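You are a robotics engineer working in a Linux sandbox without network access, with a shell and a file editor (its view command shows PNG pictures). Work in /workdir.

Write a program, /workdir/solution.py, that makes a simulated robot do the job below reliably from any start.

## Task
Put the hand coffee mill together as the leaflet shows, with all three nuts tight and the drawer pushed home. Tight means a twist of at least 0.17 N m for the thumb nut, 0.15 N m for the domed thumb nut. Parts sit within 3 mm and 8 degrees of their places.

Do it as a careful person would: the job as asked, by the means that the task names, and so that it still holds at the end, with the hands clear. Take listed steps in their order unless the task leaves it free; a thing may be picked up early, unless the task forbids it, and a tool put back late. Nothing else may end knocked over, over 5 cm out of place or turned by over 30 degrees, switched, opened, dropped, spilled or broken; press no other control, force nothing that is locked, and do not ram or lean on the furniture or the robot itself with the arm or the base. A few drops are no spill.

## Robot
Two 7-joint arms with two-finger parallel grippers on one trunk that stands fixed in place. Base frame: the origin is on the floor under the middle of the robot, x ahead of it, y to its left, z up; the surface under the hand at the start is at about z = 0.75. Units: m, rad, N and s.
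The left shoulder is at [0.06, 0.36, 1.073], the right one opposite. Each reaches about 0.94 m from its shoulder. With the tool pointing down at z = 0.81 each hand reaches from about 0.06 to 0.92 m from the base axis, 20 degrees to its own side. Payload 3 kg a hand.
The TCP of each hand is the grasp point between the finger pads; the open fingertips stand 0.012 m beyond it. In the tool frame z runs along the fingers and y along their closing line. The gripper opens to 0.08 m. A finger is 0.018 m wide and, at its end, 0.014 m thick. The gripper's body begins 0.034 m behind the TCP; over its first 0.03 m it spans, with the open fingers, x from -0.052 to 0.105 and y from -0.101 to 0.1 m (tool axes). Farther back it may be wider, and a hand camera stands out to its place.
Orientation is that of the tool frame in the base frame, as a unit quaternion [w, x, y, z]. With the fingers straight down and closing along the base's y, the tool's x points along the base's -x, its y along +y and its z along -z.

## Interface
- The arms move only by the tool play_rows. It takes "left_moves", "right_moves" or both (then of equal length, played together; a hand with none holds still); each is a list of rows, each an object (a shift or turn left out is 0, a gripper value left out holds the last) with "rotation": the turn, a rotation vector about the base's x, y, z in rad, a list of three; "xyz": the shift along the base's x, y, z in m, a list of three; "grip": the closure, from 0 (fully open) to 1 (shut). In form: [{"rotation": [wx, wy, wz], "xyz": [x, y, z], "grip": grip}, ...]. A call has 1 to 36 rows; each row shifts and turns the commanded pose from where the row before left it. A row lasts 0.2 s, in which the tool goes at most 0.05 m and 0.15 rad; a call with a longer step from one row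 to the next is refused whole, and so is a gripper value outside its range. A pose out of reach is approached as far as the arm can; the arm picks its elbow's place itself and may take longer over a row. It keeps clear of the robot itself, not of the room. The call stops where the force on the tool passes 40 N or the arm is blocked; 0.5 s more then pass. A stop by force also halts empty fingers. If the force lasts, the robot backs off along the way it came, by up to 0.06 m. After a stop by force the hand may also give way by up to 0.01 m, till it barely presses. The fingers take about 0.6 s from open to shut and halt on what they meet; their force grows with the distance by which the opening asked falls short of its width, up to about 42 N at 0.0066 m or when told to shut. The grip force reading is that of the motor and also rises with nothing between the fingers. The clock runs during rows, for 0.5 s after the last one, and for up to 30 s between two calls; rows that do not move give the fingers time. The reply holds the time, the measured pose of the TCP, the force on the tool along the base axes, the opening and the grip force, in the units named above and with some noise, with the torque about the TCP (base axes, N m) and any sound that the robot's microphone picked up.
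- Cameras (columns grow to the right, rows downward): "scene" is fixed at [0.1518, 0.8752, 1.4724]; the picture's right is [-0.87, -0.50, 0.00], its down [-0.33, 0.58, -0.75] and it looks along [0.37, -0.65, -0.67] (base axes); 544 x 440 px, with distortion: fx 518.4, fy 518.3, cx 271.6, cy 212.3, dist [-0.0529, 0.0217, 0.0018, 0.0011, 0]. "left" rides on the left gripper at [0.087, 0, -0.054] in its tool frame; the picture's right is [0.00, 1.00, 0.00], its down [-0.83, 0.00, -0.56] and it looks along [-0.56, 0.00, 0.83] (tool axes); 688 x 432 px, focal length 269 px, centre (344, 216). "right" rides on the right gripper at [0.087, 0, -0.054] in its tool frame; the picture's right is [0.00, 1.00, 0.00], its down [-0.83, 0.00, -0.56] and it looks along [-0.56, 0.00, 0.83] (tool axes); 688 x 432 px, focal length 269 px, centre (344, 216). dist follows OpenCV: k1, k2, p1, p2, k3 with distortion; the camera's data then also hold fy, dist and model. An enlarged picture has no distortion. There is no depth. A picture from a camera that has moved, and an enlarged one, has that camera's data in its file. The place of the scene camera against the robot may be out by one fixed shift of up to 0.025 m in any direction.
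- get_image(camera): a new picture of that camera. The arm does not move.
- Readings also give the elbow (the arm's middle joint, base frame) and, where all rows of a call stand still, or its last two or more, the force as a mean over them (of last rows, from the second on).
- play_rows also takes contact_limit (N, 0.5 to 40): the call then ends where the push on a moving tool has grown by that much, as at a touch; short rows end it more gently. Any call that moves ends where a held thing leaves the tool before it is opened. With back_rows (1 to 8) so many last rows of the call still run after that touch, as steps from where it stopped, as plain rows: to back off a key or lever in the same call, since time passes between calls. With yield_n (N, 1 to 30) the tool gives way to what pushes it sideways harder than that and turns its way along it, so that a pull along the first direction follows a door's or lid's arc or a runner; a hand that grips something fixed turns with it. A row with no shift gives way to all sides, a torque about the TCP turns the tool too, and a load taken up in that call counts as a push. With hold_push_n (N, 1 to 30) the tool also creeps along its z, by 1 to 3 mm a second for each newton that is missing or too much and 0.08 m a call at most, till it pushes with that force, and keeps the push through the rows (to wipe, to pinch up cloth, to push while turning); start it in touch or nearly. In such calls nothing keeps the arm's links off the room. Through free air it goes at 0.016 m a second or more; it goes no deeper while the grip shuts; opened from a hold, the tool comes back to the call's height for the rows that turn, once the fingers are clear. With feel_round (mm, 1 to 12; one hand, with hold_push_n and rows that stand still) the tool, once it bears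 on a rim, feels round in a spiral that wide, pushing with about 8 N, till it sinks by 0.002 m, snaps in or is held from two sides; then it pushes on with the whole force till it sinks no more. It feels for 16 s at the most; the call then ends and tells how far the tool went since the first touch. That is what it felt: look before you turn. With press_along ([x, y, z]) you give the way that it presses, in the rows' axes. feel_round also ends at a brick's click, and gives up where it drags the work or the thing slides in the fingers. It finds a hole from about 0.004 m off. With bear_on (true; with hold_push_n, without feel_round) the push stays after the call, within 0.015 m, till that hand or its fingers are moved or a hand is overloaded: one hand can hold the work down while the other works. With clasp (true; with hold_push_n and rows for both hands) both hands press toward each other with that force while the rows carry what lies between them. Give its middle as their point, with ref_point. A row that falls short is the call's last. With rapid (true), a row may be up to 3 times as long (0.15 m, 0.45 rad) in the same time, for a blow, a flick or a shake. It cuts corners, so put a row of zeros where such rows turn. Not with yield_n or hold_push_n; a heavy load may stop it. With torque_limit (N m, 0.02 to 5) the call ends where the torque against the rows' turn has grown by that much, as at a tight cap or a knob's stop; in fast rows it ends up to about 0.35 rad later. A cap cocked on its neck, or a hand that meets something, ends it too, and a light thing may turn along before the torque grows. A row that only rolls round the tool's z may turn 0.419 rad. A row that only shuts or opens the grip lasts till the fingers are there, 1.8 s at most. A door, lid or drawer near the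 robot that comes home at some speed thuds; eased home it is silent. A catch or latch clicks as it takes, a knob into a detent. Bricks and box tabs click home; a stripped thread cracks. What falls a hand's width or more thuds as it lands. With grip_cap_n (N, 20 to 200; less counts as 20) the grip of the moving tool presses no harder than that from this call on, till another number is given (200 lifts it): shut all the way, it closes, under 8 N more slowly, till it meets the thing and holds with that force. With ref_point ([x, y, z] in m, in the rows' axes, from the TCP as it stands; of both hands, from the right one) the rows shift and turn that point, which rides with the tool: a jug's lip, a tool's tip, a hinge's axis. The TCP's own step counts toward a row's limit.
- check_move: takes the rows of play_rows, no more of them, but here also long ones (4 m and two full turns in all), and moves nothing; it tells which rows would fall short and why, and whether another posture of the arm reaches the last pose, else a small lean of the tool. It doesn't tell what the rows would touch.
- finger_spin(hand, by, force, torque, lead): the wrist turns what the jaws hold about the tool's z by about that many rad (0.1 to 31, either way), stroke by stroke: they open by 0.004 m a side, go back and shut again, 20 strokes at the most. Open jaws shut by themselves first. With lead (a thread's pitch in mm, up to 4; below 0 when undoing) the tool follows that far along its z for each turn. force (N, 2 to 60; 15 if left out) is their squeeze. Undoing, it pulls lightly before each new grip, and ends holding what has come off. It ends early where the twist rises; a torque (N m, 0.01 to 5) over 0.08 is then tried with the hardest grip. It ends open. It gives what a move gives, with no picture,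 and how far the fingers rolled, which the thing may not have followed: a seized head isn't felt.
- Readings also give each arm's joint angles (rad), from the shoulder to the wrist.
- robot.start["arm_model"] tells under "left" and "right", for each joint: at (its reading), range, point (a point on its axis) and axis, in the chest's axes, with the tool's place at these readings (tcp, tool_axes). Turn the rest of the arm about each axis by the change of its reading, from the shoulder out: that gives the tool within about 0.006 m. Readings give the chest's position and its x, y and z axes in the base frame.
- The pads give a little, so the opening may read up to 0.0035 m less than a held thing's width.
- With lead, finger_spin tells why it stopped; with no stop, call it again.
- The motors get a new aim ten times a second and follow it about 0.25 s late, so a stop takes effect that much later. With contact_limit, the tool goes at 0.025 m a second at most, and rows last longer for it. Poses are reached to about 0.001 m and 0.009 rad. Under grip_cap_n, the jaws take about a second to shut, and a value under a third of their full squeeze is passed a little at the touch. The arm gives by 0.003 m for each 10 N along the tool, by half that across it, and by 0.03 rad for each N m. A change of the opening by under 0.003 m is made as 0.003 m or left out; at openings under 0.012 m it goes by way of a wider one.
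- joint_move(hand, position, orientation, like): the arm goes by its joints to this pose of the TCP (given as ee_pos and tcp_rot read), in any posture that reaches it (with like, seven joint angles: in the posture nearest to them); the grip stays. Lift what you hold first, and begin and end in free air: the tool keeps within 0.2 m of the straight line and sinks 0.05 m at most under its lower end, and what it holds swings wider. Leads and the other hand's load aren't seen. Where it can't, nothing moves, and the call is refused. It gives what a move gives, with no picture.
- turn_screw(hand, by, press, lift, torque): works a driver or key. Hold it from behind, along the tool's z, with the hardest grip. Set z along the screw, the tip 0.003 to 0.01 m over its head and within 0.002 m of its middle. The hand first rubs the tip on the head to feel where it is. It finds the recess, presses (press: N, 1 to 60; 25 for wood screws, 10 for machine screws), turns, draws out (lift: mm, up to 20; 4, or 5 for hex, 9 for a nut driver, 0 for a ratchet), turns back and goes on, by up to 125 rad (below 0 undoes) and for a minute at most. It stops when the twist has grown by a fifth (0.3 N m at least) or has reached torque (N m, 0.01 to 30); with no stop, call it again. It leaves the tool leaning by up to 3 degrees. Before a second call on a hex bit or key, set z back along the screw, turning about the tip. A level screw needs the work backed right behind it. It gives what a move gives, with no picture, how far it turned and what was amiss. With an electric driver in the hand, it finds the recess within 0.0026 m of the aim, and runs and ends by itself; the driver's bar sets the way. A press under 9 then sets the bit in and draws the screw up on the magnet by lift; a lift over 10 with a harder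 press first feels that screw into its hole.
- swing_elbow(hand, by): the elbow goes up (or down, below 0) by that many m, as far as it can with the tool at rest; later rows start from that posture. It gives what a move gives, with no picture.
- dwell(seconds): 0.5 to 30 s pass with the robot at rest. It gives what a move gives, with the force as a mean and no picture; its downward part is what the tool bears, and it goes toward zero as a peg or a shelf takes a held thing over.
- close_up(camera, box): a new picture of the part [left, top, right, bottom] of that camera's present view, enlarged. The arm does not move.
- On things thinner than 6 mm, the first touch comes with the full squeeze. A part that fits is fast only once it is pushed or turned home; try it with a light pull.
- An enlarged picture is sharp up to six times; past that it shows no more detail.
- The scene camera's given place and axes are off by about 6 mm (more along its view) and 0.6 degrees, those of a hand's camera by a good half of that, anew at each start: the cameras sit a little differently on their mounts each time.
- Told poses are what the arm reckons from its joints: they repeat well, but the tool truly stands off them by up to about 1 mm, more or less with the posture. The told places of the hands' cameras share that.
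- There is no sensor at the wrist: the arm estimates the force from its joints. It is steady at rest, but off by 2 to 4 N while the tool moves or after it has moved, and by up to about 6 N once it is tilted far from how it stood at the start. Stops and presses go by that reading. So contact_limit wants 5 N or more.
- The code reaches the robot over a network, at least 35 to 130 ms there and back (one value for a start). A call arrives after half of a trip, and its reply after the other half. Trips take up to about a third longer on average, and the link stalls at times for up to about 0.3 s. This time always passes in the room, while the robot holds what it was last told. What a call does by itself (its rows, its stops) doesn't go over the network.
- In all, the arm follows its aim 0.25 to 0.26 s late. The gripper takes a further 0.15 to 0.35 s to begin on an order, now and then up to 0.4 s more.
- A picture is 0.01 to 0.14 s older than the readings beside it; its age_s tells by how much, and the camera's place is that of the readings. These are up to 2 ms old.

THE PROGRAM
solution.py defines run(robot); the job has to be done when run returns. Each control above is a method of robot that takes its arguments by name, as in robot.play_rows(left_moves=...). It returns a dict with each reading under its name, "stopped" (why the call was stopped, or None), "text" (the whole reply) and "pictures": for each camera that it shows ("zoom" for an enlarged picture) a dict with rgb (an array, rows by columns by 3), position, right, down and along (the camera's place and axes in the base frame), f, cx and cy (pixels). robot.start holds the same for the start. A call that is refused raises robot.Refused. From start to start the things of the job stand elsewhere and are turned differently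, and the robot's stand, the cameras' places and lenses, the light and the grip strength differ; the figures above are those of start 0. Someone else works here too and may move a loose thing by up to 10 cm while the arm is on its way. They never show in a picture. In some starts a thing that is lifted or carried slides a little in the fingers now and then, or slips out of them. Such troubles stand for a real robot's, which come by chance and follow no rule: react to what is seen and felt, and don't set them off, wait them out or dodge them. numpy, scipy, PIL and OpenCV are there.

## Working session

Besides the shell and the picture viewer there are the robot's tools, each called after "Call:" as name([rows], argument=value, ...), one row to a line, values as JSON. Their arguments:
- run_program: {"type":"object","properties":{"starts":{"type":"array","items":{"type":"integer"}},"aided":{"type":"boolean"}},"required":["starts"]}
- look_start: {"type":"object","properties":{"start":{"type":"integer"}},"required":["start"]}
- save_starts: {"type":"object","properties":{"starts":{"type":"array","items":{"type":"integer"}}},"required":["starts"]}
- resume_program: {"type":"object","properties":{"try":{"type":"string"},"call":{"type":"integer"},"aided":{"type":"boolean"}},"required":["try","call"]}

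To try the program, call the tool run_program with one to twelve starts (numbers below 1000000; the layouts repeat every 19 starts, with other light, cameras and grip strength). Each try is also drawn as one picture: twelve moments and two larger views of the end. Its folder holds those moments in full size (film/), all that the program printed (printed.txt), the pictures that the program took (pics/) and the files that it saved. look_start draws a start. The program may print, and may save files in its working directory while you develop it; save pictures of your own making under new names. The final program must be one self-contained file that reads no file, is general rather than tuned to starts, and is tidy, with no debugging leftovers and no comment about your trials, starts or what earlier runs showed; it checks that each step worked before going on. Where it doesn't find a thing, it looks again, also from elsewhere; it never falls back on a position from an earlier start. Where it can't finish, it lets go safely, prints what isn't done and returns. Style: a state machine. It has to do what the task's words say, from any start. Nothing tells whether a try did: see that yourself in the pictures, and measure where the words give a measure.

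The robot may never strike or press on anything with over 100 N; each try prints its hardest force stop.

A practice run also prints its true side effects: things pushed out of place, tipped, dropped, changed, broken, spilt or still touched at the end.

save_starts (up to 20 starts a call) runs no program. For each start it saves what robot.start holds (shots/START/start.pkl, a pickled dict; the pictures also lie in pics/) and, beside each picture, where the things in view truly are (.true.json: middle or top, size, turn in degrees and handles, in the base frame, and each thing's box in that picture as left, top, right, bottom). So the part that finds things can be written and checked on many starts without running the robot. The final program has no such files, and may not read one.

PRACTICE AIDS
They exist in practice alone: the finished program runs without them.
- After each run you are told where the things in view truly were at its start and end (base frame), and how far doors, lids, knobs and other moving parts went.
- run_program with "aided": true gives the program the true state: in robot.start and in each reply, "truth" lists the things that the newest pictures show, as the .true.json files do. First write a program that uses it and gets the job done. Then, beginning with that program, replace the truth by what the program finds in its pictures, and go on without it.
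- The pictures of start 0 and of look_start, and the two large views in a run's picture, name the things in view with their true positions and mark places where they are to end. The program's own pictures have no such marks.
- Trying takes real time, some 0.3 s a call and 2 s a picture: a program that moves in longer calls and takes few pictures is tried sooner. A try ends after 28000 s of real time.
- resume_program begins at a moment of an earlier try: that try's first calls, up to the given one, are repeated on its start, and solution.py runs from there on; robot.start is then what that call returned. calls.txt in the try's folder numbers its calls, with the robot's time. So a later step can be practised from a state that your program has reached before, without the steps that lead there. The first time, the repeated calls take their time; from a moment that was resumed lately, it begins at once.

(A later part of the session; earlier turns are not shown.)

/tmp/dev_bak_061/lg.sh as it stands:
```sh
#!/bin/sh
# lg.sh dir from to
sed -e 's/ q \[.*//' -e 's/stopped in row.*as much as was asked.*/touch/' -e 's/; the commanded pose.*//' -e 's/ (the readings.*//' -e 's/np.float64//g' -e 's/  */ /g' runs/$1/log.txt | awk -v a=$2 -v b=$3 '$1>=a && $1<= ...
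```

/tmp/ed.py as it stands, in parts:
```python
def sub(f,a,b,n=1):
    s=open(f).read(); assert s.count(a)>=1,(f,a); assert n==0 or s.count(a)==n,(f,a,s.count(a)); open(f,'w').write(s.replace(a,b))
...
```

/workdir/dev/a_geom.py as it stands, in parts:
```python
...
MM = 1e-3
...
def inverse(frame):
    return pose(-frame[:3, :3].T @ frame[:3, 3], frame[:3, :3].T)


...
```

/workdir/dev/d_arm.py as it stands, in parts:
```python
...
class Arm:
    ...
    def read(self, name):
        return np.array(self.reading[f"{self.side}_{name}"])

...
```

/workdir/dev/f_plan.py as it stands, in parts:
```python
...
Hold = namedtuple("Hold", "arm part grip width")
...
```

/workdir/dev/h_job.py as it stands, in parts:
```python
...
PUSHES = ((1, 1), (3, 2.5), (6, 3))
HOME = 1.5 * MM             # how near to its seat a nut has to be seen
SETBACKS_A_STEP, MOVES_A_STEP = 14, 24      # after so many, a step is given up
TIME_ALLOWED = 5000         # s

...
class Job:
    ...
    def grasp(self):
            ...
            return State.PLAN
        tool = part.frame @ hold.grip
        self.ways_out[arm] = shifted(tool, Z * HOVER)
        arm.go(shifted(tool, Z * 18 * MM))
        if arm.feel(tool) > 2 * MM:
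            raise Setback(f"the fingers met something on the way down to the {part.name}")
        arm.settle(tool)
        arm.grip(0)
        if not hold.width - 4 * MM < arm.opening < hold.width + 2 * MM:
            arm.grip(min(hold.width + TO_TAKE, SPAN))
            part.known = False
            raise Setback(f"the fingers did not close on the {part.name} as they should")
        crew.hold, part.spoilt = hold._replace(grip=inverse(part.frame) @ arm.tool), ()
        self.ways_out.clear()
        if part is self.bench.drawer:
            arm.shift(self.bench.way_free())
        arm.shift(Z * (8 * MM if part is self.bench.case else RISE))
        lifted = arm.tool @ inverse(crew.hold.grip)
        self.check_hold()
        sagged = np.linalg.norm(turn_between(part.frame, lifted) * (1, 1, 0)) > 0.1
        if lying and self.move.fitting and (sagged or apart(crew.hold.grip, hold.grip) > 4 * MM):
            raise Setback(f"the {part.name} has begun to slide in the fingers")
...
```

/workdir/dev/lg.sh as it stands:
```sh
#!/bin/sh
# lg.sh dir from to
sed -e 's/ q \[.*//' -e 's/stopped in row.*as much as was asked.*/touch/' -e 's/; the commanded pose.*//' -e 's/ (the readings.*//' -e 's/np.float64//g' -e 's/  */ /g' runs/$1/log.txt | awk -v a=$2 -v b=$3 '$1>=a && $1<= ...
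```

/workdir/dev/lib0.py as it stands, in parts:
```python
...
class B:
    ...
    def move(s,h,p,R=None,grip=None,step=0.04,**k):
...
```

```bash
cd /workdir && sed -n 1,330p dev/f_plan.py
```

```text
# --------------------------------------------------------------------------- planning

LEANS = (0, 0.3, -0.3, 0.55, -0.45, 0.8, 0.9)
HOVER = 45 * MM             # how far over a grasp the hand stops to look
RUN_UP = 20 * MM            # how far before the drawer's knob it begins its push
OUTLOOK = 90 * MM           # how far over that place it has both the drawer and the case in view
RISE, CLEAR = 20 * MM, 30 * MM      # how far it rises with a part that it has taken, and from one that it has let go
SKIM = 1.6 * MM             # how near the fingertips go to what a part lies on
LEAST_ROOM, AMPLE_ROOM = 3 * MM, 15 * MM
CAUTIONS = (1, 0.5, 0.2)    # the shares of these margins that are tried in turn
TO_TAKE, TO_LET_GO = 13 * MM, 9 * MM        # how much wider than a part the fingers open
SCREW_OPENING, KNOB_OPENING = 33 * MM, 30 * MM
DRAWER_LANE = np.array([[(-48, -234, 5), (48, -64, 60)]]) * MM
FAIR_SWEEP, LEAST_SWEEP = 0.85, 0.3         # of one stroke on a nut, rad
# How the case may wander on the table while the nuts are tightened.
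DRIFTS = [np.r_[6 * MM * shift, 0.07 * side * Z] for shift, side in ((X, 1), (-Y, 1), (Y, -1), (-X, -1))]
SHUNT = 25 * MM             # how far the mill is pushed at a time to get at a part beside it
STAND_OFF = 0.1             # from how far the second hand comes in to stop the crank
KNOB_ROOM = 0.5             # and how far round the mill from the crank's knob it has to do so, rad

# A hand's hold on a part: the tool's pose in the part's axes, and the width between the fingers.
Hold = namedtuple("Hold", "arm part grip width")
# A part's way from a hold to a goal, which is its entry on the mill or else a place on the table.
Move = namedtuple("Move", "hold goal fitting")
# A push on a part with the shut fingers, from one tool pose to another.
Shove = namedtuple("Shove", "arm part start end")


def first(findings):
    return next(filter(None, findings), None)


def lowest(shape, frame):
    return (shape.cloud @ frame[2, :3]).min() + frame[2, 3]


def grasps(part, frame, fitting):
    """The grips on a part that lies at a frame, as (cost, grip, width), the cheapest first."""
    found, floor = [], lowest(part.shape, frame) + SKIM
    for number, pinch in enumerate(part.pinches):
        if fitting and not pinch.fits:
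            continue
        if pinch.closings is not None:
            closings = [frame[:3, :3] @ closing for closing in pinch.closings]
        elif abs(frame[2, 2]) > 0.95:
            closings = [frame[:3, :3] @ level(2 * math.pi * k / ROUND) for k in range(ROUND)]
        else:
            closings = [side * unit(np.cross(frame[:3, 2], Z)) for side in (-1, 1)]
        x, y, z = carry(frame, np.array(pinch.centre) * MM)
        for closing, lean, deeper in product(closings, LEANS, (0, 4)):
            tip = z - (pinch.depth + deeper) * MM
            if abs(closing[2]) < 0.3 and not (deeper and (tip < floor - 2 * MM or frame[2, 2] > 0.95)):
                tool = stance((x, y, max(tip, floor) + tip_drop(lean)), math.atan2(-closing[0], closing[1]), lean)
                found.append(((12 * abs(lean) + 0.5 * number) * MM, inverse(frame) @ tool, pinch.width * MM))
    return sorted(found, key=lambda entry: entry[0])


def rough_grasps(part, frame):
    """Grips from any side on whatever of a part lies between the pads; they only serve to get it out of a corner."""
    cloud = carry(frame, part.shape.cloud)
    x, y, z = cloud.mean(0)
    for lean, k in product(LEANS, range(ROUND)):
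        tool = stance((x, y, max(z - 6 * MM, cloud[:, 2].min() + SKIM) + tip_drop(lean)), 2 * math.pi * k / ROUND, lean)
        inside = carry(inverse(tool), cloud)
        across = inside[((inside > FINGER[0, 0]) & (inside < FINGER[0, 1]))[:, ::2].all(1), 1]
        if len(across) and np.ptp(across) < SPAN - TO_LET_GO:
            grip = inverse(frame) @ tool @ pose(Y * (across.min() + across.max()) / 2)
            yield (12 * abs(lean) + 20) * MM + 0.3 * np.ptp(across), grip, np.ptp(across)


def least_room(start, end, opening, cloud):
    """The hand's least room on a straight way, which is tried more closely if there is little."""
    for stride in (16.1 * MM, 5.4 * MM):
        gap = min(room(tool, opening, cloud) for tool in between(start, end, stride=stride))
        if not 0 < gap < 8 * MM:
            break
    return gap


def straddles(part, frame, tool, width):
    """Whether the open hand can come down over a part and close on nothing but the place meant."""
    cloud = carry(inverse(tool) @ frame, part.shape.cloud)
    return (gap_to_boxes(cloud, finger_boxes(width + 1.5 * MM), MM) > 0
            and gap_to_boxes(cloud, HULL, 4 * MM) > 2.5 * MM
            and all(gap_to_boxes(cloud - tool[2, :3] * rise, finger_boxes(min(width + TO_TAKE, SPAN)), MM) > 0.3 * MM
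                    for rise in (0, 10 * MM, 25 * MM)))


def toppled(shape, rotation, axis):
    """How a shape that is let go in this orientation comes to lie, rolling about a level axis; None if in doubt."""
    angles = np.radians(np.arange(-120, 121, 2))
    ups = np.array([rotation.T @ turn(-axis * angle) @ Z for angle in angles])
    heights = -((shape.cloud - shape.cloud.mean(0)) @ ups.T).min(0)
    ends = []
    for i in (len(angles) // 2 - 2, len(angles) // 2 + 2):
        while 0 < i < len(angles) - 1 and min(heights[i - 1], heights[i + 1]) < heights[i]:
            i += 1 if heights[i + 1] < heights[i - 1] else -1
        ends.append(angles[i])
    return turn(axis * ends[0]) @ rotation if abs(ends[0] - ends[1]) < 0.05 else None


def covered(points, cloud, margin):
    """Which points lie beside a cloud, seen from above, and not much higher than it."""
    near = cKDTree(cloud[:, :2]).query(points[:, :2], distance_upper_bound=margin)[0] < margin
    return near & (points[:, 2] < cloud[:, 2].max() + 0.06)


def longest_run(flags):
    """The start and the length of the longest run of true flags round a circle."""
    best = (0, 0)
    for start in range(len(flags)):
        length = next((k for k in range(len(flags)) if not flags[(start + k) % len(flags)]), len(flags))
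        best = max(best, (length, start))
    return best[::-1]


class Bench:
    """What is known of the table top, and the ways that the arms can take over it."""

    def __init__(self, left, right):
        self.left, self.right = self.arms = left, right
        self.parts = mill_parts()
        self.case, self.spindle, self.ring, self.hopper, *self.nuts, self.collar, self.crank, self.dome, self.drawer = \
            self.parts
        self.bottles = []
        self.fixed = np.zeros((0, 3))       # everything on the table that is no part of the mill
        self.cruise = 0                     # the least height of a way, raised when a hand has met something unseen
        self.kept_side = math.nan           # the side of the mill that the crank's knob has to leave free
        self.caution = 1                    # see CAUTIONS

    def other(self, arm):
        return self.right if arm is self.left else self.left

    def safest(self, search):
        """The first thing that a search comes up with, under ever smaller margins; None if there is none."""
        for self.caution in CAUTIONS:
            found = first(search())
            if found:
                return found
        self.caution = 1
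        return None

    def bulk(self, part, frame):
        """A cloud over a part. Under the mounted crank it reaches down, as no hand can get past it to go there."""
        cloud = carry(frame, part.shape.cloud)
        drops = (0.04, 0.08) if part is self.crank and frame[2, 3] > TABLE + 0.14 else ()
        return np.vstack([cloud, *(cloud[::3] - Z * drop for drop in drops)])

    def cloud(self, *without):
        there = (part for part in self.parts if part.frame is not None and part not in without)
        return np.vstack([self.fixed, *(self.bulk(part, part.frame) for part in there)])

    def seen(self):
        return [part for part in self.parts + self.bottles if part.known]

    def loose(self):
        return [part for part in self.parts if part.known and not part.mounted and part is not self.case]

    def raise_skyline(self, points):
        """Takes those points of a relief for fixed things that lie on no known part."""
        for part in self.seen():
            points = points[~covered(points, part.cloud, 20 * MM)]
        bottles = (carry(bottle.frame, bottle.shape.cloud * (1.2, 1.2, 1.03)) for bottle in self.bottles)
        self.fixed = np.vstack([skyline(points), *bottles])

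    def note(self, part, frame):
        """Takes note of where a part lies; what was taken for a fixed thing there is that part."""
        if part is self.case:
            self.place_case(frame)
        part.frame, part.known = frame, True
        self.fixed = self.fixed[~covered(self.fixed, part.cloud, 12 * MM)]

    def clear_round(self, part):
        """Forgets the low fixed things that seem to hem a part in: the skyline is coarse, and fingers can feel."""
        self.fixed = self.fixed[~covered(self.fixed, part.cloud, 35 * MM) | (self.fixed[:, 2] > TABLE + 0.045)]

    def place_case(self, frame):
        for part in self.parts:
            if part.mounted:
                part.frame = frame @ inverse(self.case.frame) @ part.frame
        self.case.frame = frame

    def entries(self, part):
        """The poses, all alike, in which a part can enter the mill."""
        entry, count = self.case.frame @ part.entry, part.symmetry
        if part is self.crank:
            entry, count = pose(entry[:3, 3], yaw=yaw_of(self.spindle.frame)), 4
        return [entry @ pose(yaw=2 * math.pi * k / count) for k in range(count)]

    def nearest_entry(self, part):
        return min(self.entries(part), key=lambda entry: angle_between(part.frame, entry))

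    def way(self, part):
        return self.case.frame[:3, :3] @ part.way

    def home(self, part):
        """The pose of a part that has been screwed or pushed on from its entry."""
        return shifted(self.case.frame @ part.entry, -self.way(part) * part.rest_of_way * MM)

    def on_way(self, part, frame):
        """The upright pose on a part's way into the mill that is nearest to a frame."""
        place, way = inverse(self.case.frame) @ frame, np.array(part.way)
        position = part.entry[:3, 3] + way * ((place - part.entry)[:3, 3] @ way)
        return self.case.frame @ pose(position, yaw=yaw_of(place))

    def hanging(self, frame):
        """The drawer's pose once it has tipped from a frame over the plinth's edge, as it does if too little is in."""
        return pivoted(frame, carry(self.case.frame, np.array([0, -73.5, 12]) * MM), self.case.frame[:3, 0] * 0.15)

    def outward(self, part):
        """The way out from that side of the case which is nearest to a part."""
        x, y, _ = carry(inverse(self.case.frame), part.middle())
        return level(yaw_of(self.case.frame) + round(2 * math.atan2(y, x) / math.pi) * math.pi / 2)

    def way_free(self):
        """The shift that takes the drawer out from under the case's top, if any of it lies there."""
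        inside, way = carry(inverse(self.case.frame), self.drawer.cloud), self.outward(self.drawer)
        under = self.drawer.cloud[(np.abs(inside) < (0.075, 0.075, 0.07)).all(1)]
        return way * (0.08 - (under - self.case.frame[:3, 3]) @ way).max(initial=0)

    def admit(self, part):
        """Counts a part as mounted if it was seen at its entry or on its way home from there, and tells whether so."""
        place = inverse(self.case.frame) @ part.frame
        off, way = place[:3, 3] - part.entry[:3, 3], np.array(part.way)
        beside, askew, short = (15 * MM, 0.15, 66 * MM) if part is self.drawer else (3 * MM, 4, part.slack + 1 * MM)
        part.mounted = bool(part.known and np.linalg.norm(np.cross(off, way)) < beside and tilt_of(place) < 0.25
                            and abs(yaw_of(place)) < askew and -(part.rest_of_way + 3) * MM < off @ way < short)
        if part.mounted:
            part.done = not part.rest_of_way
            part.frame = shifted(self.on_way(part, part.frame), -self.way(part) * (off @ way if part.done else 0))
        return part.mounted

    # ---- taking and placing

    def ease(self, arm, tools, opening, cloud):
        """A score for the room and the reach of an arm along these tool poses and up from the last of them; None
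        if it lacks either."""
        gap, hand = room(tools[0], opening, cloud), carry(tools[0], [0 * Z, WRIST[1]])
        others = (self.other(arm).parking[:3, 3], self.other(arm).pivots[0])
        if gap < self.caution * LEAST_ROOM or cKDTree(hand[:, :2]).query(np.array(others)[:, :2])[0].min() < 0.27:
            return None
        slack = 0.6
        for tool in tools:
            joints = arm.solve(tool)
            if joints is None or arm.forearm_room(joints, cloud) < self.caution * AMPLE_ROOM:
                return None
            slack = min(slack, arm.slack(joints))
        legs = zip(tools, [*tools[1:], shifted(tools[-1], Z * 0.064)])
        if any(least_room(*leg, opening, cloud) < self.caution * LEAST_ROOM for leg in legs):
            return None
        return min(gap, AMPLE_ROOM) + 10 * MM * slack

    def taking(self, hold, frame, cloud):
        tool = frame @ hold.grip
        tried = any(apart(tool, other) < 5 * MM and np.allclose(tool, other, atol=0.2) for other in hold.part.spoilt)
        if tried or not straddles(hold.part, frame, tool, hold.width):
            return None
        return self.ease(hold.arm, [tool, shifted(tool, Z * HOVER)], min(hold.width + TO_TAKE, SPAN), cloud)

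    def holds(self, arms, part, cloud, anyhow=False):
        """The holds in which these arms can take a part where it lies, each with its score."""
        grips = [*grasps(part, part.frame, False), *(rough_grasps(part, part.frame) if anyhow else ())]
        for arm, (cost, grip, width) in product(arms, grips):
            hold = Hold(arm, part, grip, width)
            ease = self.taking(hold, part.frame, cloud)
            if ease is not None:
                yield hold, ease - cost

    def landing(self, hold, cloud, scores):
        """The best entry for a held part, with its score; scores keeps what was worked out before."""
        back, best = self.way(hold.part) * hold.part.gates[0] * MM, (None, None)
        for entry in self.entries(hold.part):
            tool = entry @ hold.grip
            on_kept_side = abs(wrap(yaw_of(entry) - self.kept_side)) < KNOB_ROOM + 0.1
            if tool[2, 2] > -0.1 or hold.part is self.crank and on_kept_side:
                continue
            key = (hold.arm.side, *np.round(tool[:3] * [30, 30, 30, 1000]).astype(int).flat)
            if key not in scores:
                tools = [shifted(tool, way) for way in (0 * Z, Z * CLEAR, back + Z * CLEAR, back)]
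                scores[key] = self.ease(hold.arm, tools, hold.width + TO_LET_GO, cloud)
            if scores[key] is not None and (best[0] is None or scores[key] > best[0]):
                best = scores[key], entry
        return best

    def direct(self, arm, part, frame, scores, any_will_do=False):
        """The best move that takes a part from a frame straight onto the mill, if there is one."""
        cloud, best = self.cloud(part), (-math.inf, None)
        for cost, grip, width in grasps(part, frame, True):
            if 2 * (AMPLE_ROOM + 6 * MM) - cost <= best[0] or (any_will_do and best[1]):
                break
            hold = Hold(arm, part, grip, width)
            there, entry = self.landing(hold, cloud, scores)
            here = None if there is None else self.taking(hold, frame, cloud)
            if here is not None:
                swing = abs(wrap(heading_of(entry @ grip) - heading_of(frame @ grip)))
                best = max(best, (here + there - cost - 0.3 * MM * swing, Move(hold, entry, True)), key=lambda e: e[0])
        return best[1]

    def free_spots(self, near, cloud):
        """A few places on the table, well apart, with much room about them and not far from a point."""
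        grid = np.array(list(product(np.arange(0.38, 0.72, 0.02), np.arange(-0.1, 0.66, 0.02))))
        gaps = cKDTree(cloud[:, :2]).query(grid)[0]
        spots = []
        for i in np.argsort(0.12 * np.linalg.norm(grid - near[:2], axis=1) - np.minimum(gaps, 0.16)):
            if len(spots) < 4 and all(np.linalg.norm(grid[i] - spot) > 0.09 for spot in spots):
                spots.append(grid[i])
        return spots

    @staticmethod
    def lay_down(hold):
        """The lean at which a held part is best put on the table, and how it then comes to lie at heading 0."""
        shape, up, best = hold.part.shape, hold.grip[2, :3], (math.inf, None, None)
        for lean in (math.atan2(up[0], -up[2]), *np.arange(-0.59, 1.2, 0.07)):
            tool = stance((0, 0, 0), 0, lean)
            frame = tool @ inverse(hold.grip)
            drop = max(lowest(shape, frame) - underside(tool), 0)
            lying = toppled(shape, frame[:3, :3], Y) if drop < 12 * MM and abs(lean) < 1.2 else None
            if lying is not None:
                tilt = math.acos(np.clip(abs(lying[2, 2]) if hold.part.reversible else lying[2, 2], -1, 1))
                fall = angle_between(frame, lying)
                cost = tilt + 0.4 * fall + 3 * max(fall - 0.7, 0) + drop / (20 * MM) + 0.6 * max(abs(lean) - 0.9, 0)
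                best = min(best, (cost, lean, lying), key=lambda entry: entry[0])
        return best

    def set_downs(self, hold, spots, cloud, heading):
        """Places on the table for a held part, as (its pose when let go, its pose at rest)."""
        _, lean, lying = self.lay_down(hold)
        shape = hold.part.shape
```

```bash
cd /workdir && sed -n 330,640p dev/f_plan.py
```

```text
        shape = hold.part.shape
        for spot, swing in product(spots if lean is not None else (), sorted(np.arange(-6, 6) * math.pi / 6, key=abs)):
            poses = []
            for frame in (stance((0, 0, 0), 0, lean) @ inverse(hold.grip), pose(rotation=lying)):
                frame = pose(yaw=heading + swing) @ frame
                poses.append(shifted(frame, [*spot - hold.part.middle(frame)[:2], TABLE - lowest(shape, frame)]))
            poses[0] = shifted(poses[0], Z * max(TABLE - underside(poses[0] @ hold.grip), 0))
            tool = poses[0] @ hold.grip
            if (gap_to_boxes(carry(inverse(poses[0]), cloud), shape.bounds[None]) > AMPLE_ROOM
                    and self.ease(hold.arm, [tool, shifted(tool, Z * HOVER)], hold.width + TO_LET_GO, cloud)):
                yield poses

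    def staged(self, arm, part, suits):
        """A move that puts a part on the table in a pose that suits a test, and as upright as it can."""
        cloud = self.cloud(part)
        holds = sorted(self.holds([arm], part, cloud), key=lambda entry: 0.15 * self.lay_down(entry[0])[0] - entry[1])
        spots = self.free_spots(part.middle(), cloud)
        for hold, _ in holds[:6]:
            for goal, lying in islice(self.set_downs(hold, spots, cloud, heading_of(part.frame @ hold.grip)), 16):
                if suits(lying):
                    return Move(hold, goal, False)
        return None

    def rights(self, hold):
        """Whether a part can be put down from a hold a good deal more upright than it lies."""
        lying = self.lay_down(hold)[2]
        return lying is not None and tilt_of(lying) < tilt_of(hold.part.frame) - 0.5

    def aside(self, part, *spared):
        """A move that takes a loose part to a free place, away from the spared clouds too."""
        cloud = self.cloud(part)
        spots = self.free_spots(part.middle(), np.vstack([self.cloud(), *spared]))
        for hold, _ in sorted(self.holds(self.arms, part, cloud, True), key=lambda entry: -entry[1]):
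            for goal, _ in self.set_downs(hold, spots, np.vstack([cloud, *spared]), heading_of(part.frame @ hold.grip)):
                return Move(hold, goal, False)
        return None

    def built(self, part):
        """A cloud over the fixed things and over the mill as it will stand when a part's turn comes."""
        frame, earlier = self.case.frame, self.parts[1:self.parts.index(part)]
        near = self.fixed[np.linalg.norm(self.fixed - frame[:3, 3], axis=1) < 0.7]
        places = [(one, frame @ one.entry) for one in earlier]
        if part is self.dome:
            places += [(self.crank, frame @ self.crank.entry @ pose(yaw=k * math.pi / 4)) for k in range(1, 8)]
        return np.vstack([near, self.case.cloud, *(self.bulk(*place) for place in places)])

    def barred(self, part, stage):
        """Whether the mill, built up to a stage, keeps both hands from a part where it lies."""
        return (apart(part.frame, self.case.frame) < 0.3 and not any(self.holds(self.arms, part, self.built(stage)))
                and any(self.holds(self.arms, part, self.fixed)))

    def onward(self, part):
        """A move that fits a part, or else one that lays it down in a better way; None if there is none."""
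        def nearer(lying):
            return (tilt_of(lying) < tilt_of(part.frame) - 0.5
                    or any(self.direct(arm, part, lying, scores, True) for arm in self.arms))

        def rightable(lying):
            return any(self.taking(hold, lying, cloud) for hold in righting)

        cloud, scores = self.cloud(part), {}
        move = (first(self.direct(arm, part, part.frame, scores) for arm in self.arms)
                or first(self.staged(arm, part, nearer) for arm in self.arms))
        if move is None and tilt_of(part.frame) > 0.5:
            holds = (Hold(arm, part, *grasp[1:]) for arm in self.arms for grasp in grasps(part, part.frame, False))
            righting = [hold for hold in holds if self.rights(hold)]
            move = first(self.staged(arm, part, rightable) for arm in self.arms)
        return move

    def hindrances(self, part):
        """The loose parts but for which a part could be moved onward."""
        near = {other: other.frame for other in self.loose() if other is not part
                and min(np.linalg.norm(other.middle() - one.middle()) for one in (part, self.case)) < 0.25}
        for other in near:
            other.frame = None
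        move = near and self.onward(part)
        for other, frame in near.items():
            other.frame = frame
        return [other for other in (near if move else ()) if self.taking(move.hold, part.frame, other.cloud) is None
                or move.fitting and not self.landing(move.hold, other.cloud, {})[0]]

    def moves(self, part):
        """Moves that serve to bring a part to its place, the better kinds first; None for a kind that has none."""
        if self.caution == CAUTIONS[-1]:
            self.clear_round(part)
        if part in (self.spindle, self.hopper):
            yield from (self.aside(other) for other in self.loose() if other is not part and self.barred(other, other))
        yield self.onward(part)
        yield from map(self.aside, self.hindrances(part))
        place = part.middle()
        if self.caution < 1 and np.linalg.norm(self.free_spots(place, self.cloud(part))[0] - place[:2]) > 0.05:
            yield self.aside(part)

    def strokes(self, part, own, cloud, aim, shift):
        """The shoves by which shut fingers, and no more of the hand, move a part with its own cloud by a shift."""
        for lean, arm, heading in product(LEANS, self.arms, np.arange(12) * math.pi / 6):
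            tool = stance(aim + Z * tip_drop(lean), heading, lean)
            starts = (shifted(tool, -unit(shift) * back) for back in np.arange(0.012, 0.13, 0.004))
            clear = (one for one in starts if gap_to_boxes(carry(inverse(one), own), finger_boxes(0)) > 4 * MM)
            start = next(clear, None)
            if start is not None and gap_to_boxes(carry(inverse(start), own), HULL) > 10 * MM:
                end = shifted(start, shift + unit(shift) * 5 * MM)
                if (self.ease(arm, [start, shifted(start, Z * HOVER)], 0, np.vstack([cloud, own]))
                        and self.ease(arm, [start, end], 0, cloud)):
                    yield Shove(arm, part, start, end)

    def mill_shoves(self, part):
        """Shoves that push the mill, by the edge of its top, away from a part on the table that it hems in, be it
        together with other loose parts."""
        def takeable(*without):
            return any(self.holds(self.arms, part, self.cloud(*without)))

        frame, mill = self.case.frame, [self.case, *(one for one in self.parts if one.mounted)]
        way = -self.outward(part)
        ahead = carry(inverse(shifted(frame, way * SHUNT)), self.fixed)
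        if (lowest(part.shape, part.frame) < TABLE + 5 * MM
                and gap_to_boxes(ahead, self.case.shape.bounds[None]) > 5 * MM
                and any(takeable(*gone, *mill) and not takeable(*gone) for gone in ([part], self.loose()))):
            own, edge = np.vstack([self.bulk(one, one.frame) for one in mill]), carry(frame, Z * (LID - 14) * MM)
            yield from self.strokes(self.case, own, self.cloud(*mill), edge - way * 0.07, way * SHUNT)

    def shoves(self, part):
        """Shoves that get a part free of the mill, or else push its upper half: toward a free place, across its
        length, and so as to tip it onto its foot."""
        yield from self.mill_shoves(part)
        own, cloud = part.cloud, self.cloud(part)
        foot, top = own[:, 2].min(), own[:, 2].max()
        aim = np.array([*own[own[:, 2] > (foot + top) / 2, :2].mean(0), (foot + top) / 2 - 2 * MM])
        wish = 0.04 * unit(np.array([*self.free_spots(aim, cloud)[0], aim[2]]) - aim) - (top - foot) * part.frame[:3, 2]
        length, beside = (0.045 if foot < TABLE + 0.02 else 0.02), cKDTree(cloud[cloud[:, 2] > foot + 5 * MM])
        ways = map(level, np.arange(16) * math.pi / 8)
        for way in sorted(ways, key=lambda way: -way @ wish - np.ptp(own @ np.cross(Z, way))):
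            gaps = [beside.query(own + way * share * length)[0].min() for share in (0, 0.5, 1)]
            if min(gaps) >= min(gaps[0] - 1 * MM, 10 * MM):
                yield from self.strokes(part, own, cloud, aim, way * length)

    # ---- screwing and pushing

    @staticmethod
    def screw_tool(part, position, heading):
        pinch = part.pinches[0]
        return stance(position + Z * ((pinch.centre[2] - pinch.depth) * MM + tip_drop(0)), heading)

    def window(self, part, cloud, least, need=6 * MM):
        """The heading at which a stroke on a nut begins and how far it can go from there; None if too little."""
        home, step, flags, need = self.home(part)[:3, 3], 2 * math.pi / 42, [], self.caution * need
        for k in range(42):
            tool = self.screw_tool(part, home, -k * step)
            joints = self.left.solve(tool) if room(tool, SCREW_OPENING, cloud) > need else None
            flags.append(joints is not None and self.left.forearm_room(joints, cloud) > 0.7 * need)
        start, length = longest_run(flags)
        sweep = min((length - 1) * step, 1.8)
        return (-(start + (length - 1) / 2) * step + sweep / 2, sweep) if sweep > least else None

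    def brakes(self, cloud, least=FAIR_SWEEP):
        """Poses in which the right hand's shut fingers stand in the way of the crank's knob, each with its side
        of the mill and the domed nut's window beside that hand."""
        centre = carry(self.case.frame, Z * 0.168)
        towards = self.right.bearing(centre) + math.pi
        for aside, lean in product((0, 0.3, -0.3, 0.6, -0.6, 0.9, -0.9, 1.2), (-1.0, -1.2, -0.8)):
            side = towards + aside
            tool = stance(centre + 0.085 * level(side) + Z * tip_drop(lean), side + math.pi, lean)
            if self.ease(self.right, [tool, tool @ pose(-Z * STAND_OFF)], 0, cloud):
                other = self.right.cloud(tool, self.right.solve(tool), 0)
                other = other[other[:, 2] > centre[2] + 0.02]
                window = self.window(self.dome, np.vstack([cloud, other]), least, 22 * MM)
                if window:
                    yield tool, side, *window

    def pusher(self, cloud):
        """An arm, and the pose in which its shut fingers touch the knob of the drawer when that is home."""
        knob = self.home(self.drawer) @ pose(DRAWER_KNOB)
        back = self.way(self.drawer) * (self.drawer.rest_of_way * MM + RUN_UP)
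        for arm, lean in product((self.left, self.right), (-0.45, 0.85)):
            tool = stance((0, 0, 0), -math.copysign(math.pi / 2, lean), lean)
            tool = knob @ shifted(tool, -carry(tool, (math.copysign(9.3, lean) * MM, 0, 12 * MM)))
            if self.ease(arm, [tool, shifted(tool, back), shifted(tool, back + Z * OUTLOOK)], 0, cloud):
                return arm, tool
        return None

    # ---- the case's place

    def can_land(self, part):
        """Whether some hold on the upright part would bring it onto the mill when its turn comes."""
        cloud, upright, scores = self.built(part), pose(Z * TABLE), {}
        return any(self.landing(Hold(arm, part, grip, width), cloud, scores)[0] for arm in self.arms
                   for _, grip, width in grasps(part, upright, True) if straddles(part, upright, upright @ grip, width))

    def workable(self, frame, *leaving):
        """Whether every later step has room and is within reach with the case at this frame, once some parts are
        leaving its way."""
        if gap_to_boxes(carry(inverse(frame), self.fixed), DRAWER_LANE) < 4 * MM:
            return False
        before, self.case.frame = self.case.frame, frame
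        answer = (all(self.window(nut, self.built(nut), FAIR_SWEEP) for nut in self.nuts)
                  and self.pusher(self.built(self.drawer)) and any(self.brakes(self.built(self.crank)))
                  and all(self.can_land(part) for part in (self.drawer, self.ring, self.hopper))
                  and not any(self.barred(part, self.spindle) for part in self.loose() if part not in leaving))
        self.case.frame = before
        return bool(answer)

    def roomy(self, frame, margin, *leaving):
        """Whether the case's place stays workable however the case may wander, with this margin."""
        return all(self.workable(nudged(frame, margin * drift), *leaving) for drift in (np.zeros(6), *DRIFTS))

    def shunts(self):
        """Places to which the bare case can go without passing over a fixed thing, each with the loose parts that
        lie in its way; the least troublesome first."""
        start, loose = self.case.frame, self.loose()
        outline = self.case.shape.cloud[self.case.shape.cloud[:, 2] == 0]
        outline = outline[np.abs(outline).max(1) > 0.07][::2]
        clouds = [self.fixed, *(part.cloud for part in loose)]
        owners = np.repeat(np.arange(len(clouds) + 1), [*map(len, clouds), 1])
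        tree, found = cKDTree(np.vstack(clouds)[:, :2]), []
        for x, y, swing in product(*start[:2, 3, None] + np.arange(-0.3, 0.31, 0.03), np.radians(range(-180, 180, 15))):
            if x > 0.38 and 0 < y < 0.5:
                goal = pose((x, y, TABLE), yaw=yaw_of(start) + swing)
                cost = apart(start, goal) + 0.06 * abs(swing)
                swept = np.vstack([carry(frame, outline) for frame in between(start, goal, swing, 0.015)])[:, :2]
                met = {*owners[tree.query(swept, distance_upper_bound=8 * MM)[1]],
                       *owners[tree.query(swept[-len(outline):], distance_upper_bound=22 * MM)[1]]}
                if 0 not in met:
                    in_way = [part for i, part in enumerate(loose) if i + 1 in met]
                    found.append((cost + 0.15 * len(in_way), goal, in_way))
        return [entry[1:] for entry in sorted(found, key=lambda entry: entry[0])]

    def relocation(self):
        """The next move that serves to bring the bare case to a workable place."""
        case, cloud = self.case, self.cloud(self.case)
        holds = [hold for hold, _ in islice(self.holds([self.left], case, cloud), 8)]
        for goal, in_way in self.shunts():
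            if not self.roomy(goal, 1.3, *in_way):
                continue
            for hold in holds:
                tool = goal @ hold.grip
                if self.ease(self.left, [tool, shifted(tool, Z * HOVER)], hold.width + TO_LET_GO, cloud):
                    lane = (carry(frame, case.shape.cloud) for frame in between(case.frame, goal))
                    move = self.aside(in_way[0], *lane) if in_way else Move(hold, goal, False)
                    if move:
                        return move
                    break
        return None

    # ---- ways through the air

    def viewpoints(self, arm, target, radius, heading, leans):
        """Tool poses near a heading whose camera has the ball of this radius round a target in plain sight."""
        cloud = self.cloud()
        around = cloud[np.linalg.norm(cloud - target, axis=1) > radius + 0.02]
        for aside, lean in product(sorted(np.arange(-8, 8) * math.pi / 8, key=abs), leans):
            for distance in 1.2 * radius + np.array([0.15, 0.21, 0.28]):
                tool = stance((0, 0, 0), heading + aside, lean)
                tool = shifted(tool, target - carry(tool @ CAMERA, Z * distance))
                if (gap_to_rod(around, target, (tool @ CAMERA)[:3, 3], 4 * MM) > 0
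                        and room(tool, SPAN, cloud, 1) > 22 * MM and self.ease(arm, [tool], SPAN, cloud)):
                    yield tool
                    break

    @staticmethod
    def passable(tool, opening, cloud, hold):
        """Whether a hand and its load, if any, keep well clear of the table and of a cloud."""
        if room(tool, opening, cloud, 1) < (AMPLE_ROOM if hold else 22 * MM):
            return False
        if hold is None:
            return tool[2, 3] > TABLE + 0.035
        frame, shape = tool @ inverse(hold.grip), hold.part.shape
        return (lowest(shape, frame) > TABLE + 12 * MM
                and gap_to_boxes(carry(inverse(frame), cloud), shape.bounds[None]) > 12 * MM)

    def path(self, arm, course, opening, cloud, hold):
        """A course, raised so that it leads a hand over everything; a load is kept low."""
        start, *_, goal = poses = [arm.tool, *course]
        heights = [max(min(start[2, 3], goal[2, 3]) if hold else tool[2, 3], self.cruise) for tool in poses]
        for i, tool in enumerate(poses):
            while heights[i] < TABLE + 0.5 and not self.passable(at_height(tool, heights[i]), opening, cloud, hold):
                heights[i] += 0.008
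        heights = np.array([max(heights[max(i - 1, 0):i + 2]) for i in range(len(poses))])
        heights[[0, -1]] = np.maximum(heights[[0, -1]], (start[2, 3], goal[2, 3]))
        heights = np.minimum(np.maximum.accumulate(heights), np.maximum.accumulate(heights[::-1])[::-1])
        raised = [arm.within_reach(at_height(tool, z), start, goal) for tool, z in zip(poses, heights)]
        way = [start]
        for tool in (*raised, goal):
            if not np.allclose(tool, way[-1], atol=1e-5):
                way += between(way[-1], tool, stride=0.045 if len(way) > 1 else 0.02)
        return way[1:]

    def detours(self, hold, goal):
        """Tool poses beside the mill, if the straight way to a goal off its axis would lead a load over it."""
        centre, cloud = self.case.frame[:3, 3] * (1, 1, 0), self.cloud(hold.part)
        frames = (tool @ inverse(hold.grip) for tool in (hold.arm.tool, goal))
        start, end = (hold.part.middle(frame) * (1, 1, 0) - centre for frame in frames)
        radius = min(np.linalg.norm(start), np.linalg.norm(end), 0.17) - 0.02
        if radius > 0.03 and gap_to_rod(np.zeros((1, 3)), start, end, radius) < 0:
            side = unit(unit(start) + unit(end))
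            for way, out, rise in product((side, -side), (0.06, 0.09), (0.01, 0.04)):
                beside = shifted(goal, way * (radius + out) - end + Z * rise)
                if (beside[0, 3] > NEAR_EDGE + 0.1 and self.passable(beside, hold.width, cloud, hold)
                        and self.ease(hold.arm, [beside], hold.width, cloud)):
                    yield beside

    def route(self, arm, goal, righted, opening, cloud, hold):
        """A path that the arm can follow in a good posture, turning either way round; None if there is none."""
        short = wrap(heading_of(goal) - heading_of(arm.tool))
        for swing in (short, short - math.copysign(2 * math.pi, short)):
            course = arm.course(goal, swing, righted)
            if arm.track(course):
                way = self.path(arm, course, opening, cloud, hold)
                track = arm.track(way)
                if track and arm.comfortable(track[-1]) and all(arm.forearm_room(one, cloud) > 0 for one in track):
                    return way
        return None
```

```bash
cd /workdir && cat dev/res.sh dev/z_res.py; cat /tmp/ed.py; ls runs/062_start213/st*.pk runs/062_start210/st*.pk | tr '\n' ' '; sh dev/lg.sh 062_start213 380 520 170
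```

```text
#!/bin/sh
# res.sh dir call [extra python]
cat > /workdir/dev/z_x1.py <<EE

def run(robot):
  try:
    j=resumed(robot,'$1',$2); b=j.bench; c=j.crew; j.measured=True
    global TIME_ALLOWED
    TIME_ALLOWED=_T[0]+${4:-300}; _CAP[0]=TIME_ALLOWED+200
    $3
    j.survey0=j.survey
    def first():
        j.survey=j.survey0; return State.PLAN
    j.survey=first; j.run()
  except BaseException: log(traceback.format_exc())
EE
sh /workdir/dev/build.sh "z_debug.py z_res.py z_x1.py"

class _Proxy:
    def __init__(s,robot,start): s._r=robot; s.start=start
    def __getattr__(s,n): return getattr(s._r,n)
def resumed(robot,d,n):
    d='/workdir/runs/'+d; j=_J[0]=Job(_Proxy(robot,pickle.load(open(d+'/start.pk','rb')))); j._start=j.bench.left.robot.start
    pickle.dump(j._start,open('start.pk','wb'))
    b=j.bench; s=pickle.load(open(f'{d}/st{n:03d}.pk','rb')); b.fixed=s['fixed'].astype(float); j.surveyed=True
    for p,v in zip(b.parts,s['parts']): p.frame,p.known,p.mounted,p.done,p.spoilt=v
    for a,v in zip(b.arms,s['arms']): a.mount,a.calibrated,a.reading=v
    for a in b.arms: a.play([{}])
    _T[0]=max(a.reading['t'] for a in b.arms); _C[0]=n
    j.step=next(p for p in b.parts if not p.done)
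    return j
def sub(f,a,b,n=1):
    s=open(f).read(); assert s.count(a)>=1,(f,a); assert n==0 or s.count(a)==n,(f,a,s.count(a)); open(f,'w').write(s.replace(a,b))
A,B,C,D,E,P,G,H=['/workdir/dev/'+x+'.py' for x in 'a_geom b_fit c_parts d_arm e_find f_plan g_crew h_job'.split()]
runs/062_start210/st048.pk runs/062_start210/st067.pk runs/062_start210/st095.pk runs/062_start210/st125.pk runs/062_start210/st163.pk runs/062_start210/st185.pk runs/062_start210/st262.pk runs/062_start210/st273.pk runs/062_start210/st281.pk runs/062_start210/st299.pk runs/062_start210/st307.pk runs/062_start210/st317.pk runs/062_start210/st325.pk runs/062_start210/st334.pk runs/062_start210/st358.pk runs/062_start210/st377.pk runs/062_start210/st400.pk runs/062_start210/st459.pk runs/062_start210/st482.pk runs/062_start210/st485.pk runs/062_start210/st487.pk runs/062_start210/st495.pk runs/062_start210/st517.pk runs/062_start210/st527.pk runs/062_start210/st539.pk runs/062_start210/st549.pk runs/062_start210/st569.pk runs/062_start210/st578.pk runs/062_start210/st596.pk runs/062_start210/st604.pk runs/062_start210/st627.pk runs/062_start210/st650.pk runs/062_start210/st745.pk runs/062_start210/st763.pk runs/062_start210/st771.pk runs/062_start210/st806.pk runs/062_start210/st815.pk runs/062_start210/start.pk runs/062_start213/st047.pk runs/062_start213/st058.pk runs/062_start213/st078.pk runs/062_start213/st097.pk runs/062_start213/st108.pk runs/062_start213/st116.pk runs/062_start213/st126.pk runs/062_start213/st134.pk runs/062_start213/st144.pk runs/062_start213/st152.pk runs/062_start213/st162.pk runs/062_start213/st209.pk runs/062_start213/st218.pk runs/062_start213/st236.pk runs/062_start213/st245.pk runs/062_start213/st272.pk runs/062_start213/st301.pk runs/062_start213/st337.pk runs/062_start213/st359.pk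 runs/062_start213/st436.pk runs/062_start213/st461.pk runs/062_start213/st526.pk runs/062_start213/st528.pk runs/062_start213/st536.pk runs/062_start213/st560.pk runs/062_start213/st563.pk runs/062_start213/st586.pk runs/062_start213/st607.pk runs/062_start213/st690.pk runs/062_start213/st728.pk runs/062_start213/st737.pk runs/062_start213/start.pk  388.0 c199 spot case 0.44 [679.1 266.1 751.1] y38.8 t0.0 | 0.17 [667.1 281.0 751.1] y39.0 t0.1 | 0.12 [708.4 229.2 751.1] y38.2 t0.1 tint [[0.14, 0.08], [0.32, -0.13]]
 388.0 c199 orient [679.1 266.1 751.1] y-141.2 t0.0 tops [0.65, 0.56] fronts [33, -48, 4, -16]
 406.9 c202 call swing_elbow 1.5s None 
 417.1 c209 calib left [-1.15 0.95 1.16] [-0. -0.0005 0.0034] met 0.70 [679.4 265.8 751.2] y-141.2 t0.1
 417.1 c209 orient [679.4 265.8 751.2] y-141.2 t0.1 tops [0.7, 0.6] fronts [98, -35, -7, -21]
 417.1 c209 spot spindle 0.07 [844.9 32.5 746.9] y0.0 t0.1 | 0.06 [876.1 447.1 750.1] y-0.0 t0.1 | 0.05 [848.5 136.5 749.9] y-0.0 t0.0 tint [[0.03, 0.0], [-0.04, 0.04]]
 417.1 c209 spot bottle 0.34 [559.5 -245.1 745.4] y3.0 t0.1 | 0.32 [559.7 -247.0 745.0] y2.9 t0.1 | 0.18 [628.4 -167.6 744.8] y4.7 t0.0 | 0.17 [719.9 -246.6 744.9] y-2.2 
 417.1 c209 spot spindle 0.07 [844.9 32.5 746.9] y0.0 t0.1 | 0.06 [876.1 447.1 750.1] y-0.0 t0.1 | 0.05 [848.5 136.5 749.9] y-0.0 t0.0 tint [[0.03, 0.0], [-0.04, 0.04]]
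 417.1 c209 PLAN spindle
 417.1 c209 FIND spindle
 437.9 c211 call swing_elbow 1.2s None 
 441.2 c214 make_out d017 spindle met 0.66 ev 97 [584.7 436.0 769.0] y32.4 t97.4 -> [568.1 420.0 768.7] y-162.6 t97.2
 451.8 c218 make_out d018 spindle met 0.67 ev 85 [568.1 420.0 768.7] y-162.6 t97.2 -> [567.7 420.1 769.6] y-133.9 t97.8
 451.8 c218 PLAN spindle
 451.8 c218 move left spindle at [567.7 420.1 769.6] y-133.9 t97.8 h-0.8>-0.8 lean 0.00>-0.03 to [575.9 618.2 767.9] y-133.2 t96.1 cpu 7.7
 451.8 c218 GRASP spindle
 463.9 c220 fit d019 match spindle met 0.64 d [ 0.8 -0.5 0.1] [-0.3 -0.4 -0.1] rel [-10.0 -189.3 18.8] y7.4 t97.4
 466.4 c222 feel short -0.6 F [-2.4, -0.6, 3.6] side [-0.3 -0.3 -0.6]
 470.0 c226 grip 9.3 44.6
 471.0 c228 fit d020 match spindle met 0.62 d [ 1.6 3.4 -0.7] [-0.5 0.2 -4.1] rel [-13.7 -190.5 38.0] y3.3 t97.2
 471.0 c228 CARRY spindle
 474.4 c229 SET_DOWN spindle
 474.4 c230 fit d021 match spindle met 0.60 d [ 0.3 -0. 0.6] [ 0.3 0.3 -0.3] [576.0 618.0 782.2] y-133.7 t96.4
 478.4 c234 feel short 2.5 F [-0.2, -0.5, -0.3] side [0. 0.4 2.5]
 479.6 c235 grip 20.2 0.1
 480.8 c236 PLAN spindle
 480.8 c236 FIND spindle
 486.0 c238 call swing_elbow 1.6s None 
 489.4 c241 make_out d022 spindle met 0.57 ev 103 [576.4 618.3 767.9] y-133.7 t96.1 -> [576.8 618.6 768.8] y-127.4 t96.8
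 499.1 c245 make_out d023 spindle met 0.58 ev 87 [576.8 618.6 768.8] y-127.4 t96.8 -> [576.8 618.4 769.0] y-127.3 t97.1
 499.1 c245 PLAN spindle
 499.1 c245 move left spindle at [576.8 618.4 769.0] y-127.3 t97.1 h-0.7>-0.9 lean 0.80>-0.90 fit cpu 0.6
 499.1 c245 GRASP spindle
 505.1 c247 fit d024 match spindle met 0.69 d [-0.1 0.3 1.9] [0.4 0.4 0. ] [576.7 618.7 770.9] y-127.0 t97.7
 507.6 c249 feel short -0.5 F [-1.3, -1.8, 3.7] side [ 0.3 0.3 -0.5]
 511.1 c253 grip 9.3 45.5
 512.1 c255 fit d025 match spindle met 0.68 d [-0.2 -0.4 -0.1] [-0.1 -0.2 0.1] [576.2 618.6 790.4] y-127.2 t97.3
 512.1 c255 CARRY spindle
 516.4 c256 SEAT spindle
 516.4 c257 fit d026 match spindle met 0.68 d [-0.1 -0.2 0.1] [ 0.1 -0.1 -0. ] rel [0.1 0.1 110.7] y-29.6 t0.5
 516.4 c258 fit d027 sight_case case met 0.87 d [-0.8 0.8 -1.1] [ 0.1 -0. -0.1] [678.6 266.6 750.0] y-141.3 t0.1
```

```bash
cd /workdir && rm -rf /tmp/dev_bak_062 && cp -r dev /tmp/dev_bak_062 && cat runs/062_start*/log.txt | awk '$3=="grip" && $5>20 {print $4}' | sort -n | uniq -c | tr '\n' ';' && python3 - <<'E'
exec(open('/tmp/ed.py').read())
sub(H,"""        if not hold.width - 4 * MM < arm.opening < hold.width + 2 * MM:
""","""        if not (hold.width - 4 * MM if self.move.fitting else THINNEST) < arm.opening < hold.width + 2 * MM:
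""")
sub(H,"""        crew.hold, part.spoilt = hold._replace(grip=inverse(part.frame) @ arm.tool), ()
""","""        crew.hold = Hold(arm, part, inverse(part.frame) @ arm.tool, min(hold.width, arm.opening + 2 * MM))
        part.spoilt = ()
""")
sub(H,"""HOME = 1.5 * MM             # how near to its seat a nut has to be seen
""","""HOME = 1.5 * MM             # how near to its seat a nut has to be seen
THINNEST = 2 * MM           # fingers that shut further than this hold nothing
""")
E
sh dev/res.sh 062_start213 116 pass 130
```

```text
      3 3.1;      1 3.2;      6 4.3;      6 4.4;      6 4.5;      4 4.6;      1 4.7;      1 4.8;      5 9.3;      2 9.6;      1 9.7;      1 9.8;      5 9.9;      5 10.1;      2 10.9;      2 11.0;      1 11.1;      5 11.2;      1 11.3;      4 11.5;      3 21.0;      4 21.1;      1 21.2;      1 21.4;      2 21.6;      1 21.8;      2 23.4;      1 23.5;      4 23.6;      3 23.7;      8 23.8;      6 23.9;      7 24.0;     10 24.1;      4 24.2;      1 24.4;      2 24.5;      1 24.6;      1 24.7;      1 24.8;      2 30.0;      1 30.1;      1 30.3;      3 30.4;      1 30.7;      4 30.8;      1 30.9;      3 45.1;      2 45.2;      1 45.4;      1 46.4;      1 46.5;      2 46.6;      1 46.7;      2 46.8;      1 49.5;      7 49.6;      4 49.7;
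```

Call:
resume_program(try="062_start213", call=116)

```text
start 213: the program ran to its end; ended at 384 s after 77 calls; force stops 0; side effects: none; picture: runs/063_start213/film.png
truly, at the start (base frame, m): mill case middle [0.695, 0.293, 0.802], turned 57.0 degrees; burr spindle middle [0.625, 0.599, 0.808], turned 93.0 degrees; ring burr middle [0.5, 0.31, 0.765], turned -161.0 degrees; hopper middle [0.429, 0.484, 0.777], turned 103.0 degrees; thrust collar middle [0.529, 0.22, 0.754], turned -83.0 degrees; crank middle [0.621, 0.076, 0.769], turned 99.0 degrees; grounds drawer middle [0.472, 0.026, 0.771], turned 129.0 degrees; thumb nut middle [0.775, 0.089, 0.759], turned -76.0 degrees; thumb nut middle [0.725, 0.098, 0.759], turned 93.0 degrees; domed thumb nut middle [0.464, 0.207, 0.76], turned -128.0 degrees; vanilla syrup middle [0.628, -0.165, 0.816], turned -84.0 degrees; mint syrup middle [0.558, -0.24, 0.816], turned -87.0 degrees; cherry syrup middle [0.718, -0.245, 0.816], turned -98.0 degrees
truly, at the end (base frame, m): mill case middle [0.682, 0.258, 0.802], turned -140.0 degrees; burr spindle middle [0.62, 0.579, 0.808], turned -136.0 degrees; ring burr middle [0.5, 0.31, 0.765], turned -161.0 degrees; hopper middle [0.429, 0.484, 0.777], turned 103.0 degrees; thrust collar middle [0.529, 0.22, 0.754], turned -83.0 degrees; crank middle [0.621, 0.076, 0.769], turned 99.0 degrees; grounds drawer middle [0.472, 0.026, 0.771], turned 129.0 degrees; thumb nut middle [0.775, 0.089, 0.759], turned -76.0 degrees; thumb nut middle [0.725, 0.098, 0.759], turned 93.0 degrees; domed thumb nut middle [0.464, 0.207, 0.76], turned -128.0 degrees
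spindle: the spindle does not sit in the fingers as it should
spindle: the case is not where it was seen
Not done: spindle, ring burr, hopper, first thumb nut, second thumb nut, collar, crank, domed nut, drawer.
```

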